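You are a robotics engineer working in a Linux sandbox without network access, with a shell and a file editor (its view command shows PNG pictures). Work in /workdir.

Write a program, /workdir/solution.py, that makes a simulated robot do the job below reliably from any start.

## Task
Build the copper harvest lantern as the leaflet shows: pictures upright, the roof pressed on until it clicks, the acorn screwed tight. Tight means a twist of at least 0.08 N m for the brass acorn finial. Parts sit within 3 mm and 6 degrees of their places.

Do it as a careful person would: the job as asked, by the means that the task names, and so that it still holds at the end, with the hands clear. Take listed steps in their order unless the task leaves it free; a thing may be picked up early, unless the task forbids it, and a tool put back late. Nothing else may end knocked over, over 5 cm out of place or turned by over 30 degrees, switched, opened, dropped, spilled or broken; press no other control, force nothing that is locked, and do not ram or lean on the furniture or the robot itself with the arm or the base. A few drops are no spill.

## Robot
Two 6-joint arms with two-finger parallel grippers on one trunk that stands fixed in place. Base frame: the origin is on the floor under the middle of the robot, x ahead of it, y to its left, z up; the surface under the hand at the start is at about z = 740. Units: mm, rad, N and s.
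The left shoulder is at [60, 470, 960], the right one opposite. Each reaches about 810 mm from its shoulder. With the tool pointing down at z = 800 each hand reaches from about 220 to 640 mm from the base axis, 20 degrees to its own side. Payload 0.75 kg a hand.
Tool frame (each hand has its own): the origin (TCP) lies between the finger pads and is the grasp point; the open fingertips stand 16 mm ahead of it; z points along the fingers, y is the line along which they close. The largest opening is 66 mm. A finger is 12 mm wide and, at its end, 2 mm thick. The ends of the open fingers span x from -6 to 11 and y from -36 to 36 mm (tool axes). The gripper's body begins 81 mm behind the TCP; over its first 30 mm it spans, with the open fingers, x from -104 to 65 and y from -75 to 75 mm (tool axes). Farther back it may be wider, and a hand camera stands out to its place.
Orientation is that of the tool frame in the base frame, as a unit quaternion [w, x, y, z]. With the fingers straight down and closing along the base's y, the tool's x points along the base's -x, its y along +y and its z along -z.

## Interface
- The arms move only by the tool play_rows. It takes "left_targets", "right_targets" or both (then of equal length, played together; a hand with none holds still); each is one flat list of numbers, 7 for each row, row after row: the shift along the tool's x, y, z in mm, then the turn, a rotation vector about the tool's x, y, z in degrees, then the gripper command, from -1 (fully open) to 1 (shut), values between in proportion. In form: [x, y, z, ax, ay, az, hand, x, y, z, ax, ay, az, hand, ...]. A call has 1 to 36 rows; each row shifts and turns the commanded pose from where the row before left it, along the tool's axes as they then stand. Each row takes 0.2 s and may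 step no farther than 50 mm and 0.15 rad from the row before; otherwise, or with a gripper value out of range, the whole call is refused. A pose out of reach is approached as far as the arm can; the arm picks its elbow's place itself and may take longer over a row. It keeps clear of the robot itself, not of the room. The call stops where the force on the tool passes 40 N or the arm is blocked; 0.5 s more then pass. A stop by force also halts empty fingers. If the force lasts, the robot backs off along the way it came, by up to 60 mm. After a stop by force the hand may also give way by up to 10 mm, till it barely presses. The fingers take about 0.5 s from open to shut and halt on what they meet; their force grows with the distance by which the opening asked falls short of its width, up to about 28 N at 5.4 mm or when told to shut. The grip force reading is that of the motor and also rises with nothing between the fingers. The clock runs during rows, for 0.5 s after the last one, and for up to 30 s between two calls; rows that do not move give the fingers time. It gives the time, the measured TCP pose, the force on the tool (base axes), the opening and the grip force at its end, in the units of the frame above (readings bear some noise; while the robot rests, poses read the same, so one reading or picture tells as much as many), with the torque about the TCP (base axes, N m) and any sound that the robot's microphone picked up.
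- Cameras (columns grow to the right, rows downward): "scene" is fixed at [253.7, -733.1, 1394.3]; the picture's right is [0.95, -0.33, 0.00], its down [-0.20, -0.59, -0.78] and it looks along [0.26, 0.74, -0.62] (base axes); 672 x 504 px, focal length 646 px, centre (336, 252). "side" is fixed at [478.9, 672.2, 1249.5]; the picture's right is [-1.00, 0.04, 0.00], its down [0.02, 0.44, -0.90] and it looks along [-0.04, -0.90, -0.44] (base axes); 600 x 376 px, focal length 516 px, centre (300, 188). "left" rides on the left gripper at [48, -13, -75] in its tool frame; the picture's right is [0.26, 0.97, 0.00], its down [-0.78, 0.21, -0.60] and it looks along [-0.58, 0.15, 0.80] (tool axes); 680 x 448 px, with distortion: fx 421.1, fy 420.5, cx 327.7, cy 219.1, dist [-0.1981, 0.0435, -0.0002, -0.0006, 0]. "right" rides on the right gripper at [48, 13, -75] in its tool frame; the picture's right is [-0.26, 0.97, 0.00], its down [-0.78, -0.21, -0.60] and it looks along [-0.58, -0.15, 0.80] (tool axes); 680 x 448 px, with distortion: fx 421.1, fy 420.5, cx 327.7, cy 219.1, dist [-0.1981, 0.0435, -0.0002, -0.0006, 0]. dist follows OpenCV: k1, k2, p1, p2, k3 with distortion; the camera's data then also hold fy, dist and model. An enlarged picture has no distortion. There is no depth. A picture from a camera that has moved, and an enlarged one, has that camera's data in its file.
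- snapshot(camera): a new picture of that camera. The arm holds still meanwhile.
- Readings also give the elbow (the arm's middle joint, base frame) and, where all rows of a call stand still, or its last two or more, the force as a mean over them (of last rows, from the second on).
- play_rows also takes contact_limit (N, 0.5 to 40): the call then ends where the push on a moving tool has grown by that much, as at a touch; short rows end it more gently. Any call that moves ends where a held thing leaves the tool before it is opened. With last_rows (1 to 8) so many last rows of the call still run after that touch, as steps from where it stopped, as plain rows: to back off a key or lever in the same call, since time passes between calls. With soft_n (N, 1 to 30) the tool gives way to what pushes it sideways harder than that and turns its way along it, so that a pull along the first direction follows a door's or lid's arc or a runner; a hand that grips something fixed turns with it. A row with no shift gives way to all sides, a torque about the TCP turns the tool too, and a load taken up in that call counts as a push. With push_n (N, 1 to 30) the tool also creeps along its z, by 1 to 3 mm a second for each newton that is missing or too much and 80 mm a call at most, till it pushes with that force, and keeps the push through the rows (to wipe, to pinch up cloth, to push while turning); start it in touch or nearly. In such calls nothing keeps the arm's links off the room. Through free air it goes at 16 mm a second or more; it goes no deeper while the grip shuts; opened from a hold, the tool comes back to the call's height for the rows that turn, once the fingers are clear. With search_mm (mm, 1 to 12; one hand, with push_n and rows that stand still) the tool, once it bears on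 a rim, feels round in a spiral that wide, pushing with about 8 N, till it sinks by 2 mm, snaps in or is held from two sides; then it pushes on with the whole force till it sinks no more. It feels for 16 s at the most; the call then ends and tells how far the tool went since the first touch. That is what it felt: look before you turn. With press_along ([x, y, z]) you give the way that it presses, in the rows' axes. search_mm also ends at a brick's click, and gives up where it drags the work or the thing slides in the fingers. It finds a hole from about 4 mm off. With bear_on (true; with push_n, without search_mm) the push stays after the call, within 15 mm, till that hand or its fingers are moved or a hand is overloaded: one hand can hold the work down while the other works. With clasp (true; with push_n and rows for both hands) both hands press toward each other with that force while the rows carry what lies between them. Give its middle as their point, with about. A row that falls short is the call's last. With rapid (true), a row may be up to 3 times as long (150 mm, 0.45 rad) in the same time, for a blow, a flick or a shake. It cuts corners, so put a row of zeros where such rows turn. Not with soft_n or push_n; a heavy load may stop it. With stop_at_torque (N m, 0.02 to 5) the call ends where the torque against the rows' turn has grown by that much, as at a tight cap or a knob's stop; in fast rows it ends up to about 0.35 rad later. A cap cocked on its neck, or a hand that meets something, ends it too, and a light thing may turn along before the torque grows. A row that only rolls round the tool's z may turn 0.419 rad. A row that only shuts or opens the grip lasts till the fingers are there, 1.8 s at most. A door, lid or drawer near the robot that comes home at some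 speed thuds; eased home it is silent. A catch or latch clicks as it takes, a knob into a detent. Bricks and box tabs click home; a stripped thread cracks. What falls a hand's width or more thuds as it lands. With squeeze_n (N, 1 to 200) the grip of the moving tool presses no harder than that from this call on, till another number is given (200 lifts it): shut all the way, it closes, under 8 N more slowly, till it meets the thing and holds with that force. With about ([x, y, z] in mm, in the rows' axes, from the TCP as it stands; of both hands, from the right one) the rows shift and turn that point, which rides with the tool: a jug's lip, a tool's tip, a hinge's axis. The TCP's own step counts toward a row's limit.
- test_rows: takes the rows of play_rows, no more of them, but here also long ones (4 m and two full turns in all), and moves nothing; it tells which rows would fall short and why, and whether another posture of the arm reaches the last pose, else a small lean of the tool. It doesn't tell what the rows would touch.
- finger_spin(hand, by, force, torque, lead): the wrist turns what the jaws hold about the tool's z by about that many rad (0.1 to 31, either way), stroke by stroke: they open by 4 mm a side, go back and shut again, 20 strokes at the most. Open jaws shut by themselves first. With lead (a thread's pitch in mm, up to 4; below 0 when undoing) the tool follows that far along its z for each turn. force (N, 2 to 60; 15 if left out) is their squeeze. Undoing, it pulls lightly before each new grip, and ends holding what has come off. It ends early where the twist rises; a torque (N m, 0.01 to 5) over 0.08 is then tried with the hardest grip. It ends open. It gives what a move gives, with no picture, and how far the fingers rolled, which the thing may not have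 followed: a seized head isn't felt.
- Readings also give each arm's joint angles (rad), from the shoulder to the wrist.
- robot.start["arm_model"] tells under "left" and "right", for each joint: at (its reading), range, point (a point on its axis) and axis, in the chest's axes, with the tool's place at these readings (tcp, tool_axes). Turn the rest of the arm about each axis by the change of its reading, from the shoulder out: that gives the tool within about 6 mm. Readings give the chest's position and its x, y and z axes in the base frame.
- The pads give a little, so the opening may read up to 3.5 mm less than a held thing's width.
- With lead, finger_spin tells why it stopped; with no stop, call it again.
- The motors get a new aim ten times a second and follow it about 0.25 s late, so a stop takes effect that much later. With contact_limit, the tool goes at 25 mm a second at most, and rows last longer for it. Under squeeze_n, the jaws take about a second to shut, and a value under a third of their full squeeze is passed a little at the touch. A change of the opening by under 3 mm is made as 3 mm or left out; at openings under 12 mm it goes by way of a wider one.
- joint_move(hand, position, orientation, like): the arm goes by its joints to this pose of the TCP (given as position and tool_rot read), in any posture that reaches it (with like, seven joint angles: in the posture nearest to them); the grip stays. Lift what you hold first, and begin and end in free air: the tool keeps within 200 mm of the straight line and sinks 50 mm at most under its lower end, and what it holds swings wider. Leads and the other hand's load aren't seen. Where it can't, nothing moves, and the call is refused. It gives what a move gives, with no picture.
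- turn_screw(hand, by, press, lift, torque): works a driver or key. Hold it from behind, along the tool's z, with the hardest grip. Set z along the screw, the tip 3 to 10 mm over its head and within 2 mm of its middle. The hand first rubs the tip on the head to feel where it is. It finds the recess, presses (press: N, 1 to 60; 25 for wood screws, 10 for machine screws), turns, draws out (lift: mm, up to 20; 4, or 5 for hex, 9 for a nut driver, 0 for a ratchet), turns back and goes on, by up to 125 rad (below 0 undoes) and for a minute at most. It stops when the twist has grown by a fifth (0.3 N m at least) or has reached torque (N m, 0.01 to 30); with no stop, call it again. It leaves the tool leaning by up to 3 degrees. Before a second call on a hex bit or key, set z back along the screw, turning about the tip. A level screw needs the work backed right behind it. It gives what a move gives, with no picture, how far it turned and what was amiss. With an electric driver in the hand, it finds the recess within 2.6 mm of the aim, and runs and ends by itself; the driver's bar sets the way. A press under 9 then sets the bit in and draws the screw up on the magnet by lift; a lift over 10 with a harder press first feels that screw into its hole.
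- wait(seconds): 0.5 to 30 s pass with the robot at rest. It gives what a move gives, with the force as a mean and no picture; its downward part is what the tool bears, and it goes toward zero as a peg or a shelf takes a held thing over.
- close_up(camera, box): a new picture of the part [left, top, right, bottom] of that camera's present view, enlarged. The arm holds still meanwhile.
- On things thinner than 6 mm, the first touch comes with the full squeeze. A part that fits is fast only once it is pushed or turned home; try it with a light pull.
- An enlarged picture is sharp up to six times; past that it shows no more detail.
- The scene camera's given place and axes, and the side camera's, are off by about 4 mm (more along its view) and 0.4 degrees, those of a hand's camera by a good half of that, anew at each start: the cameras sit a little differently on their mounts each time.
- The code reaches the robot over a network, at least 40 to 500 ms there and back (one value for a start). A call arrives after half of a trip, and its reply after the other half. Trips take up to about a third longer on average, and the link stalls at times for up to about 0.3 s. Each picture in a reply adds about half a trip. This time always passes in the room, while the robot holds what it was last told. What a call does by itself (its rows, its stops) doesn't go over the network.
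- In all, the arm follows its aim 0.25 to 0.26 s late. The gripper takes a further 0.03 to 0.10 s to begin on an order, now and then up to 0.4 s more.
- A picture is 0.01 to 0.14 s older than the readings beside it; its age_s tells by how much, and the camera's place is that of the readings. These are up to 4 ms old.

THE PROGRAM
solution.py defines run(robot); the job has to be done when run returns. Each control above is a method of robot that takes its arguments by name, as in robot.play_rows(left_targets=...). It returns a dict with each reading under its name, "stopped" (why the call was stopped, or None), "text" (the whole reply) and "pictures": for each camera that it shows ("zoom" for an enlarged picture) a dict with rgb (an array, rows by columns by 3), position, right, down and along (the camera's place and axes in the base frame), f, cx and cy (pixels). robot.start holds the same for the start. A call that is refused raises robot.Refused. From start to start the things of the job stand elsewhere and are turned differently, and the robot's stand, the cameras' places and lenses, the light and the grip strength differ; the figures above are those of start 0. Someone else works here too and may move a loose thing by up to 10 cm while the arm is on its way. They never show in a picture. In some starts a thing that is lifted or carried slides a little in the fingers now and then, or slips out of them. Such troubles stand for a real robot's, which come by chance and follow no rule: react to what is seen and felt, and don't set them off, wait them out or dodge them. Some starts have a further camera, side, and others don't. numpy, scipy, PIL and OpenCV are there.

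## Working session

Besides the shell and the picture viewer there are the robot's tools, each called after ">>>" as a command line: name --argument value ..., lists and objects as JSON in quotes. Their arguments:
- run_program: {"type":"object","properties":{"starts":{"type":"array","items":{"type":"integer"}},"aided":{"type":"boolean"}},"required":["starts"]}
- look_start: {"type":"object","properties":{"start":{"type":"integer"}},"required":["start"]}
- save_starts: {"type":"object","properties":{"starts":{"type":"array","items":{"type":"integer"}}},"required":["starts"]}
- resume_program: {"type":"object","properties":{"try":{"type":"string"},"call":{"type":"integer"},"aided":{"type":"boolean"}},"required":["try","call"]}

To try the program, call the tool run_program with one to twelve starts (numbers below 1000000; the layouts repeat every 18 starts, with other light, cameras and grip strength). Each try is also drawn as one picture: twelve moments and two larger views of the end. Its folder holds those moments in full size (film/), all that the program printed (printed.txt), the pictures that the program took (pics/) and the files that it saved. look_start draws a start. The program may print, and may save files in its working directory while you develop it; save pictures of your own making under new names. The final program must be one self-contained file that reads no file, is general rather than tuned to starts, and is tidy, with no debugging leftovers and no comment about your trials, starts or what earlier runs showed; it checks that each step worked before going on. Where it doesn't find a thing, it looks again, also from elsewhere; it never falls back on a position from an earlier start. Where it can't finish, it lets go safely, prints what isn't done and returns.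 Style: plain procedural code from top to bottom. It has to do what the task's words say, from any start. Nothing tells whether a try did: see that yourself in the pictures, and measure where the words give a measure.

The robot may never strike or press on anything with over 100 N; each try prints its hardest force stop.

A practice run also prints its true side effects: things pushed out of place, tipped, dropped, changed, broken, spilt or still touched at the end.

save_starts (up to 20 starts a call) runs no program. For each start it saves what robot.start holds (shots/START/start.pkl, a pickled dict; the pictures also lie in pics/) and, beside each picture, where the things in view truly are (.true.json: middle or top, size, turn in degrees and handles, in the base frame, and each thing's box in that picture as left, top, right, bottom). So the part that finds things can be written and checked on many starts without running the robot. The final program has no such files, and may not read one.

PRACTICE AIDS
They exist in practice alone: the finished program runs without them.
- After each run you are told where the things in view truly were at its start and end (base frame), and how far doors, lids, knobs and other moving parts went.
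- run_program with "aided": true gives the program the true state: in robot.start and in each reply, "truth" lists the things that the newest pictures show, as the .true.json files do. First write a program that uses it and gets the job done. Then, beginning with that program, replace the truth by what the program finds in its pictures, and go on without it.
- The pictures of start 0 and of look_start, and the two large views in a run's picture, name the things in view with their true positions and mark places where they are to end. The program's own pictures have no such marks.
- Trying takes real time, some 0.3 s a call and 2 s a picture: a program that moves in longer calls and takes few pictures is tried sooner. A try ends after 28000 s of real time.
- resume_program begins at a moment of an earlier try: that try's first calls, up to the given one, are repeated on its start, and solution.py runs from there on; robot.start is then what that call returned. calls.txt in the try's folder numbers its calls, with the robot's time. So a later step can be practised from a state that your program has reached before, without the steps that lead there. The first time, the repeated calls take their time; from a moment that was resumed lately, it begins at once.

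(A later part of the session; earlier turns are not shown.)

View /tmp/m.png

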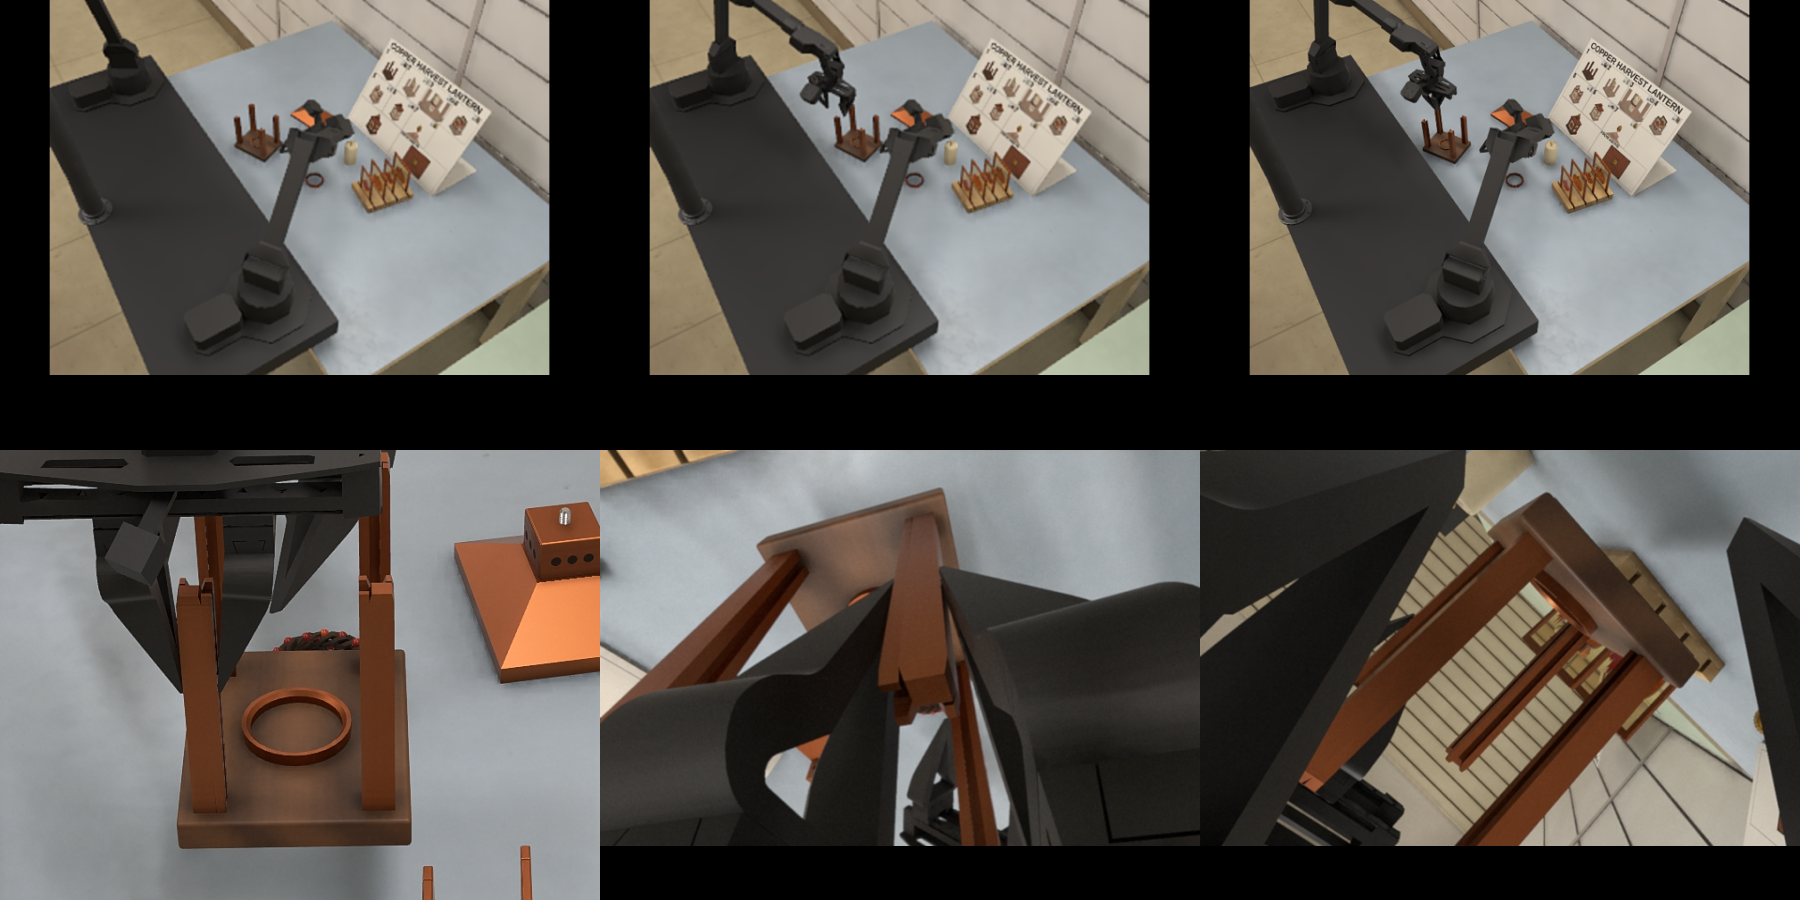

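```bash
cd /workdir; ls src dev; wc -l src/*
```

```text
dev:
__pycache__
ba.py
build.py
cal2.pkl
cal5.pkl
d2.py
d3.py
d4.py
d5.py
d6.py
dbg.py
ev.py
fit3.pkl
hooks.py
kin.py
lay.py
mont.py
mot.py
o2.txt
o5.txt
pl.py
pl2.py
rp.py
sh.py
shapes.py
sv.py
t1.py
t10.py
t2.py
t3.py
t4.py
t5.py
t6.py
t7.py
t8.py
t9.py
vis.py
x_frame.py
x_survey.py

src:
10_geometry.py
20_arms.py
30_shapes.py
40_vision.py
50_clearance.py
60_survey.py
70_plans.py
80_handling.py
   90 src/10_geometry.py
  225 src/20_arms.py
  156 src/30_shapes.py
  374 src/40_vision.py
  161 src/50_clearance.py
  120 src/60_survey.py
  209 src/70_plans.py
   83 src/80_handling.py
 1418 total
```

```bash
cd /workdir; cat src/00* src/10_geometry.py src/20_arms.py src/30_shapes.py 2>/dev/null
```

```text
"""Builds the copper harvest lantern: candle, berry ring, four panes, roof and acorn.

The program finds the parts by fitting their shapes to the edges in its pictures, calibrates both
arms against those parts, and then sets each part in place while the other hand's camera watches.
Lengths are in mm and angles in rad. A pose is a 4 x 4 matrix in the base frame.
"""
from itertools import product
from types import SimpleNamespace as Record

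import cv2
import numpy as np
from scipy import ndimage
from scipy.spatial import ConvexHull
from scipy.spatial.transform import Rotation

TABLE = 740.0
SIGNS = (1, -1)


class Trouble(Exception):
    """A step did not work out as planned."""


# ---------------------------------------------------------------- poses

def pose(position=(0, 0, 0), rotation=np.eye(3)):
    result = np.eye(4)
    result[:3, :3] = rotation
    result[:3, 3] = position
    return result


def shift(x=0.0, y=0.0, z=0.0):
    return pose((x, y, z))


def motion(vector):
    """The pose for three shifts and a rotation vector."""
    return pose(vector[:3], cv2.Rodrigues(np.array(vector[3:], float))[0])


def spin(x=0.0, y=0.0, z=0.0):
    return motion((0, 0, 0, x, y, z))


def inverse(a):
    return pose(-a[:3, 3] @ a[:3, :3], a[:3, :3].T)


def between(a, b):
    """The shifts and the rotation vector that lead from a to b, in the axes of a."""
    step = inverse(a) @ b
    return np.r_[step[:3, 3], Rotation.from_matrix(step[:3, :3]).as_rotvec()]


def carry(a, points):
    return points @ a[:3, :3].T + a[:3, 3]


def length(vectors):
    return np.linalg.norm(vectors, axis=-1)


def dot(a, b):
    return (a * b).sum(-1)


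def unit(vectors):
    return vectors / (length(vectors)[..., None] + 1e-12)


def heading(a):
    return np.arctan2(a[1, 0], a[0, 0])


def on_table(x, y, yaw=0.0):
    return shift(x, y, TABLE) @ spin(z=yaw)


def slopes(function, at):
    """The Jacobian of a vector function."""
    here = function(at)
    return np.array([(function(at + 1e-5 * e) - here) / 1e-5 for e in np.eye(len(at))]).T


def unknown(*sigma):
    """Numbers to be estimated, each expected within its sigma of zero."""
    return Record(sigma=np.hstack(sigma).astype(float), value=np.zeros(len(np.hstack(sigma))))


# ---------------------------------------------------------------- arms

UPPER_ARM, FOREARM, HAND, BEND = 305.85, 300.0, 199.75, 0.19595
LOWEST = np.array([-1.6, -1.3, 0.46, -2.6, 0.2, -2.98])
HIGHEST = np.array([1.9, 1.19, 2.9, 2.6, 2.15, 2.98])
EASE = np.array([0.2, 0.25, 0.55, 0.8, 0.3, 0.6])
FRICTION = np.array([5.0, 12.0, 6.0, 3.0, 3.0, 4.5]) / 1000
JOINTS = [0, 1, 3, 4, 5, 6]
WIDEST = 66.0
HAND_TO_TOOL = spin(y=np.pi / 2)

robot = None
arms = {}
cameras = {}
things = {}


def links(arm, q):
    """The elbow, the wrist and the tool's pose at these joint readings."""
    upper = spin(z=arm.side * q[0]) @ spin(y=q[1] + BEND)
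    elbow = arm.shoulder + UPPER_ARM * upper[:3, 2]
    lower = upper @ spin(y=q[2] - BEND - np.pi / 2)
    wrist = elbow + FOREARM * lower[:3, 0]
    tool = lower @ spin(x=arm.side * q[3]) @ spin(y=q[4]) @ spin(x=arm.side * q[5]) @ HAND_TO_TOOL
    tool[:3, 3] = wrist + HAND * tool[:3, 2]
    return elbow, wrist, tool


def read_joints(arm, tools):
    """The joint readings at which the robot would report a tool pose, or each of a stack of them."""
    x_axis, y_axis, z_axis, position = (tools[..., :3, k] for k in range(4))
    wrist = position - HAND * z_axis - arm.shoulder
    span = np.clip(length(wrist), 20, UPPER_ARM + FOREARM - 0.01)
    turn = np.arctan2(wrist[..., 1], wrist[..., 0])
    lean = (np.arctan2(length(wrist[..., :2]), wrist[..., 2])
            - np.arccos((UPPER_ARM ** 2 + span ** 2 - FOREARM ** 2) / (2 * UPPER_ARM * span)))
    fold = np.pi - np.arccos((UPPER_ARM ** 2 + FOREARM ** 2 - span ** 2) / (2 * UPPER_ARM * FOREARM))
    ahead = np.stack([np.cos(turn) * np.sin(lean + fold), np.sin(turn) * np.sin(lean + fold), np.cos(lean + fold)], -1)
    aside = np.stack([-np.sin(turn), np.cos(turn), 0 * turn], -1)
    return np.stack([arm.side * turn, lean - BEND, fold + BEND,
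                     arm.side * np.arctan2(dot(aside, z_axis), dot(np.cross(aside, ahead), z_axis)),
                     np.arccos(np.clip(dot(ahead, z_axis), -1, 1)),
                     arm.side * np.arctan2(dot(ahead, y_axis), -dot(ahead, x_axis))], -1)


def stand_error(arm, error):
    return pose(arm.shoulder) @ motion(error[:6]) @ pose(-arm.shoulder)


def tool_pose(arm, q=None, error=None):
    """Where the tool truly is, given the calibrated errors of the stand and the joints."""
    error = arm.error.value if error is None else error
    return stand_error(arm, error) @ links(arm, (arm.q if q is None else q) + error[6:12])[2]


def joints_for(arm, tools):
    """The joint readings at which the tool truly has each of these poses."""
    error = arm.error.value
    return read_joints(arm, inverse(stand_error(arm, error)) @ tools) - error[6:12]


def strain(q):
    """How awkward each posture is: 0 at ease, a few near a limit, infinite out of reach."""
    room = np.minimum(q - LOWEST, HIGHEST - q)
    return np.where(room.min(-1) < 0, np.inf, (np.maximum(0, 1 - room / EASE) ** 2).sum(-1) * 3)


def take_readings(reply):
    """Notes each arm's state. The joint angles are sharpened with the finer position readings."""
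    for name, arm in arms.items():
        def places(q):
            elbow, _, tool = links(arm, q)
            return np.r_[elbow, tool[:3, 3]]
        q = np.array(reply[name + "_joint angles"])[JOINTS]
        slope = slopes(places, q)
        miss = np.r_[reply[name + "_elbow"], reply[name + "_position"]] - places(q)
        arm.q = q + np.linalg.solve(slope.T @ slope + (0.1 / 0.0012) ** 2 * np.eye(6), slope.T @ miss)
        arm.opening = reply[name + "_gripper_width"]
        arm.force = np.array(reply[name + "_contact_force"])
        if arm.load is not None:
            arm.load.pose = tool_pose(arm) @ arm.load.held
    return reply


def sag(arm, q):
    """How far each joint's command has to lie from the angle at which it is to rest."""
    elbow = UPPER_ARM * np.sin(q[1] + BEND)
    forearm = FOREARM * np.sin(q[1] + q[2])
    return arm.bias + np.array([0, -1.8e-5 * (3 * elbow + 2 * forearm), -3.3e-5 * forearm, 0, 0, 0])


def lose_aim(arm):
    """The robot has set its command to where the tool was measured, which is only known roughly."""
    arm.aim, arm.adrift = links(arm, arm.q)[2], True


def regain_aim(arm):
    """Gives the present place as an absolute command, so that rows count from a known pose."""
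    x, y, z, w = Rotation.from_matrix(arm.aim[:3, :3]).as_quat().tolist()
    try:
        take_readings(robot.joint_move(hand=arm.name, position=arm.aim[:3, 3].tolist(), orientation=[w, x, y, z],
                                       like=np.insert(arm.q, 2, 0).tolist()))
        arm.adrift = False
    except robot.Refused:
        pass


def play(arm, aims, **options):
    """Commands these tool poses, a row each."""
    rows = []
    for aim in aims:
        step = between(arm.aim, aim)
        parts = int(max(length(step[:3]) / 49, length(step[3:]) / 0.148)) + 1
        for part in range(parts, 0, -1):
            step = between(arm.aim, aim) / part
            rows.append([*step[:3], *np.degrees(step[3:]), 1 - 2 * arm.asked / WIDEST])
            arm.aim = arm.aim @ motion(step)
    for first in range(0, len(rows), 36):
        targets = {arm.name + "_targets": np.ravel(rows[first:first + 36]).tolist()}
        reply = take_readings(robot.play_rows(**targets, **options))
        if reply["stopped"]:
            lose_aim(arm)
            break
    return reply


def follow(arm, path, free=True, **options):
    """Goes through these joint readings, leading each joint by its friction and its sag.

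    At the end the lead is taken off, so that the joints stay put. In free air, what is left of
    the way improves the estimates of friction and sag.
    """
    aims, way, last = [], np.zeros(6), arm.q
    for q in path:
        moving = np.abs(q - last) > 0.0007
        way, last = np.where(moving, np.sign(q - last), way), np.where(moving, q, last)
        aims.append(links(arm, q + sag(arm, q) + way * arm.friction)[2])
    goal = path[-1]
    reply = play(arm, aims + [aims[-1], links(arm, goal + sag(arm, goal))[2]], **options)
    if free and not reply["stopped"]:
        miss = np.clip(goal - arm.q, -0.02, 0.02) * np.abs(way)
        arm.bias += 0.5 * miss
        arm.friction = np.clip(arm.friction + 0.15 * miss * way, 0.4 * FRICTION, 2 * FRICTION)
    return reply


def shares(size):
    """The shares of a move of so many rows that are done after each row; it ends gently."""
    rows = int(np.ceil(size))
    return np.r_[np.arange(1, rows), rows - 0.35, rows] / rows if size > 0.3 else np.ones(1)


def swing(arm, a, b, pace):
    """Joint readings along the straight way in joint space, at most pace mm apart."""
    tools = [links(arm, a + (b - a) * t)[2] for t in np.linspace(0, 1, 5)]
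    steps = np.array([between(p, q) for p, q in zip(tools, tools[1:])])
    size = 4 * max(length(steps[:, :3]).max(), 330 * length(steps[:, 3:]).max()) / pace
    return [a + (b - a) * t for t in shares(size)]


def line(arm, a, b, pace):
    """Joint readings along the straight way between two tool poses, or None if out of reach."""
    step = between(a, b)
    size = max(length(step[:3]), 330 * length(step[3:])) / pace
    path = joints_for(arm, np.array([a @ motion(step * t) for t in shares(size)]))
    if np.isinf(strain(path)).any() or np.abs(np.diff(path, axis=0)).max(initial=0) > 0.6:
        return None
    return list(path)


def slide(arm, goal, pace=20, **options):
    path = line(arm, tool_pose(arm), goal, pace)
    if path is None:
        raise Trouble(f"the {arm.name} hand cannot reach that far")
    return follow(arm, path, **options)


def settle(arm, goal, within=0.6, ahead=0.0):
    """Corrects the tool until its point this far ahead of the TCP is within so many mm."""
    for _ in range(6):
        miss = between(goal @ shift(z=ahead), tool_pose(arm) @ shift(z=ahead))
        miss_in_room = goal[:3, :3] @ miss[:3]
        if max(length(miss_in_room[:2]), abs(miss_in_room[2]) / 2.5, 45 * length(miss[3:])) < within:
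            break
        slide(arm, goal)


def set_jaws(arm, opening, **options):
    arm.asked = float(np.clip(opening, 0, WIDEST))
    return play(arm, [arm.aim] * 2, **options)


def pause(seconds=0.5):
    return take_readings(robot.wait(seconds=seconds))


def picture_pose(picture):
    axes = np.c_[picture["right"], picture["down"], picture["along"]]
    return pose(picture["position"], Rotation.from_matrix(axes).as_matrix())


def meet_robot(the_robot):
    """Sets up the records of the arms and the cameras from the start readings."""
    global robot
    robot = the_robot
    for table in (arms, cameras, things):
        table.clear()
    for name, side in (("left", -1), ("right", 1)):
        error = unknown([6] * 3, [0.006] * 3, [0.015, 0.008, 0.008], [0.05] * 3, [3] * 3, [0.004] * 3)
        arms[name] = Record(name=name, side=side, shoulder=np.array([60.0, -470.0 * side, 960.0]), error=error,
                            bias=np.zeros(6), friction=FRICTION.copy(), asked=WIDEST, load=None, table=None)
    take_readings(robot.start)
    for name, picture in robot.start["pictures"].items():
        if name in arms:
            arm = cameras[name] = arms[name]
            tool = links(arm, np.array(robot.start["arm_model"][name]["at"])[JOINTS])[2]
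            arm.mount = pose((47.8, 12.8 * arm.side, -75), (inverse(tool) @ picture_pose(picture))[:3, :3])
            arm.offset = pose(picture["position"] - (tool @ arm.mount)[:3, 3])
            lose_aim(arm)
        else:
            cameras[name] = Record(name=name, error=unknown([6, 6, 10], [0.008] * 3), table=None,
                                   eye=np.array(picture["position"]))
    arms["left"].other, arms["right"].other = arms["right"], arms["left"]


# ---------------------------------------------------------------- shapes

BASE_TOP, COLLAR_TOP, POST_TOP = 16.0, 21.6, 128.0
PANE_HEIGHT, SLOT_FLOOR, SLOTS = 110.0, 8.0, (-57, -19, 19, 57)
PANE_HALF = {"wide": 44.3, "narrow": 32.3}
CHIMNEY_TOP, STUD_TOP = 56.2, 65.0
VOXEL, AURA = 2.0, 40.0


def solid(corners):
    """A convex solid: its face planes, and its edges with the normals on both sides."""
    corners = np.array(corners, float)
    hull = ConvexHull(corners)
    faces = hull.equations
    edges = [(*corners[np.delete(hull.simplices[f], k)], faces[f, :3], faces[g, :3])
             for f, near in enumerate(hull.neighbors) for k, g in enumerate(near)
             if g > f and faces[f, :3] @ faces[g, :3] < 0.99999]
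    low, high = corners.min(0), corners.max(0)
    return Record(planes=faces[np.unique(faces.round(4), axis=0, return_index=True)[1]], edges=edges,
                  low=low, high=high, centre=(low + high) / 2, radius=length(high - low) / 2)


def block(xs, ys, zs, chamfer=(0, 0)):
    """A box whose top may be drawn in by a chamfer (inset, height)."""
    levels = ((zs[0], 0), (zs[1] - chamfer[1], 0), (zs[1], chamfer[0]))
    return solid([(x, y, z) for z, inset in levels
                  for x in (min(xs) + inset, max(xs) - inset) for y in (min(ys) + inset, max(ys) - inset)])


def lathe(profile, sides=40, sector=(0, 2 * np.pi)):
    return solid([(r * np.cos(a), r * np.sin(a), z) for r, z in profile for a in np.linspace(*sector, sides + 1)])


def hoop(profile, sides=28):
    return [lathe(profile, 1, 2 * np.pi * np.array([k, k + 1]) / sides) for k in range(sides)]


def depth(one, points):
    """How far each point lies outside a solid; below zero inside."""
    return (points @ one.planes[:, :3].T + one.planes[:, 3]).max(-1)


def edge_points(solids, spacing=2.5):
    """Points along those edges of the solids that are edges of their union too."""
    rows = []
    for owner, one in enumerate(solids):
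        for a, b, first, second in one.edges:
            count = max(1, round(length(b - a) / spacing))
            rows += [(*(a + (b - a) * t), *unit(b - a), *first, *second, length(b - a) / count / spacing, owner)
                     for t in (np.arange(count) + 0.5) / count]
    points, along, first, second, weight, owners = np.split(np.array(rows), [3, 6, 9, 12, 13], axis=1)
    cosine = (first * second).sum(1, keepdims=True)

    def covered(normal, other, height):
        probes = points + 0.3 * unit(other - cosine * normal) + height * normal
        return np.any([(depth(one, probes) < 0) & (owners[:, 0] != k) for k, one in enumerate(solids)], axis=0)

    past_first, past_second = covered(first, second, -0.1), covered(second, first, -0.1)
    keep = ((covered(first, second, 0.1) | ~past_first) & (covered(second, first, 0.1) | ~past_second)
            & ~(past_first & past_second))
    first, second = np.where(past_second[:, None], second, first), np.where(past_first[:, None], first, second)
    return Record(points=points[keep], along=along[keep], first=first[keep], second=second[keep],
                  weight=np.minimum(weight[keep, 0], 1), sharp=cosine[keep, 0] < 0.8)


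def thinned(points, spacing):
    return points[np.unique(np.floor(points / spacing), axis=0, return_index=True)[1]]


def make_shape(solids, colour, turns, rests=(np.eye(4),), filling=()):
    """A thing's shape: edges to match, a field of distances, and points in its body and on its skin.

    It looks the same in so many turns about its axis (0 if round), and lies on a table in its rests.
    """
    bulk = solids + list(filling)
    low, high = np.min([s.low for s in bulk], axis=0), np.max([s.high for s in bulk], axis=0)
    corner = VOXEL * np.floor((low - AURA) / VOXEL)
    grid = np.stack(np.meshgrid(*[np.arange(a, b + AURA, VOXEL) for a, b in zip(corner, high)], indexing="ij"), -1)
    full = np.zeros(grid.shape[:3], bool)
    for one in bulk:
        box = tuple(slice(int(a), int(b) + 2) for a, b in zip((one.low - corner) / VOXEL, (one.high - corner) / VOXEL))
        full[box] |= depth(one, grid[box]) < 0.8
    field = ndimage.distance_transform_edt(~full, VOXEL) - ndimage.distance_transform_edt(full, VOXEL) + VOXEL * full
    skin = grid[full & ~ndimage.binary_erosion(full)]
    return Record(solids=solids, bulk=bulk, edges=edge_points(solids), colour=np.array(colour), turns=turns,
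                  rests=rests, low=low, high=high, centre=(low + high) / 2, radius=length(high - low) / 2,
                  corner=corner, field=field.astype(np.float32), skin=thinned(skin, 6), body=grid[full])


def frame_solids():
    arc = [(1 - np.cos(a), 1 - np.sin(a)) for a in np.radians([0, 30, 60, 90])]
    solids = [solid([(a * (62 - 2.6 * max(i, u)), b * (50 - 2.6 * max(i, v)), z) for a in SIGNS for b in SIGNS
                     for u, v in ((0, 0.6), (0.6, 0)) for i, j in arc for z in (2.6 * j, BASE_TOP - 2.6 * j)])]
    for a, b in product(SIGNS, SIGNS):
        for xs, ys in (((45.7, 55), (33.7, 43)), ((41.1, 45.7), (38.4, 43)),
                       ((50.4, 55), (29.1, 33.7)), ((41.1, 45.7), (29.1, 33.7))):
            solids.append(block(a * np.array(xs), b * np.array(ys), (BASE_TOP, POST_TOP), (0.85, 4)))
    return solids + hoop([(r, z) for r in (20.8, 24.6) for z in (BASE_TOP, COLLAR_TOP)])


def roof_solids():
    levels = ((59.5, 47.5, 0), (59.5, 47.5, 9.8), (18.2, 18.2, 33.3))
    return [solid([(a * x, b * y, z) for x, y, z in levels for a in SIGNS for b in SIGNS]),
            block((-17.6, 17.6), (-17.6, 17.6), (32.3, CHIMNEY_TOP)),
            lathe([(2.4, CHIMNEY_TOP), (2.4, STUD_TOP)], 12)]


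def holder_solids():
    ys = [-75] + [y + side for y in SLOTS for side in (-2.7, 2.7)] + [75]
    return [block((-55, 55), (-75, 75), (0, SLOT_FLOOR))] + [
        block((-55, 55), rib, (SLOT_FLOOR, 24)) for rib in zip(ys[::2], ys[1::2])]


def pane_shape(half):
    top, faces = PANE_HEIGHT, (-1.8, 1.8)
    border = [block(xs, faces, zs) for xs, zs in (((-half, 7 - half), (0, top)), ((half - 7, half), (0, top)),
                                                  ((7 - half, half - 7), (0, 7)), ((7 - half, half - 7), (top - 7, top)))]
    return make_shape(border, (-0.6, 0.42, 0.42), 2, [shift(y=top / 2, z=1.8) @ spin(x=np.pi / 2)],
                      [block((7 - half, half - 7), (-0.9, 0.9), (7, top - 7))])


def loaded_holder():
    """A stand-in for the holder while its panes are not known yet: narrow and wide ones in turn."""
    panes = [block((-half, half), (y - 1.8, y + 1.8), (SLOT_FLOOR, SLOT_FLOOR + PANE_HEIGHT))
             for y, half in zip(SLOTS, 2 * sorted(PANE_HALF.values()))]
    return make_shape(holder_solids() + panes, (-0.5, 0.33, 0.4), 1)


def make_shapes():
    """Colours are brightness, red over green and green over blue, as logarithms against the table."""
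    upright = np.eye(4)
    candle = [lathe([(20, 0), (20, 72.5)]), lathe([(1.5, 69.5), (5, 82.7), (0, 94)], 12)]
    ring = hoop([(28.3, 2.1), (28.3, 9.6), (25.3, 11.6), (22.4, 9.6), (22.4, 2.1), (25.3, 0.1)])
    acorn = [lathe([(10, 0), (13.25, 2.7), (13.25, 11.8)], 24),
             lathe([(12.3, 11.8), (12.3, 17), (10.2, 26.2), (5.2, 32), (0, 36)], 24)]
    return {"frame": make_shape(frame_solids(), (-0.93, 0.36, 0.27), 2),
            "roof": make_shape(roof_solids(), (-0.7, 0.57, 0.47), 2),
            "holder": make_shape(holder_solids(), (-0.4, 0.24, 0.38), 2), "loaded holder": loaded_holder(),
            "candle": make_shape(candle, (-0.1, 0.12, 0.23), 0, [upright, shift(-36, 0, 20) @ spin(y=np.pi / 2)]),
            "ring": make_shape(ring, (-0.9, 0.33, 0.1), 0),
            "acorn": make_shape(acorn, (-0.55, 0.26, 0.88), 0, [shift(-17, 0, 14.3) @ spin(y=1.69), upright]),
            "wide": pane_shape(PANE_HALF["wide"]), "narrow": pane_shape(PANE_HALF["narrow"])}


SHAPES = make_shapes()


def new_thing(name, kind, place, where="table"):
    """Where a thing is: on the "table", in the "holder", in a "hand" or in the "lantern"."""
    return Record(name=name, kind=kind, shape=SHAPES[kind], pose=place, where=where)


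def middle(thing):
    return carry(thing.pose, thing.shape.centre)
```

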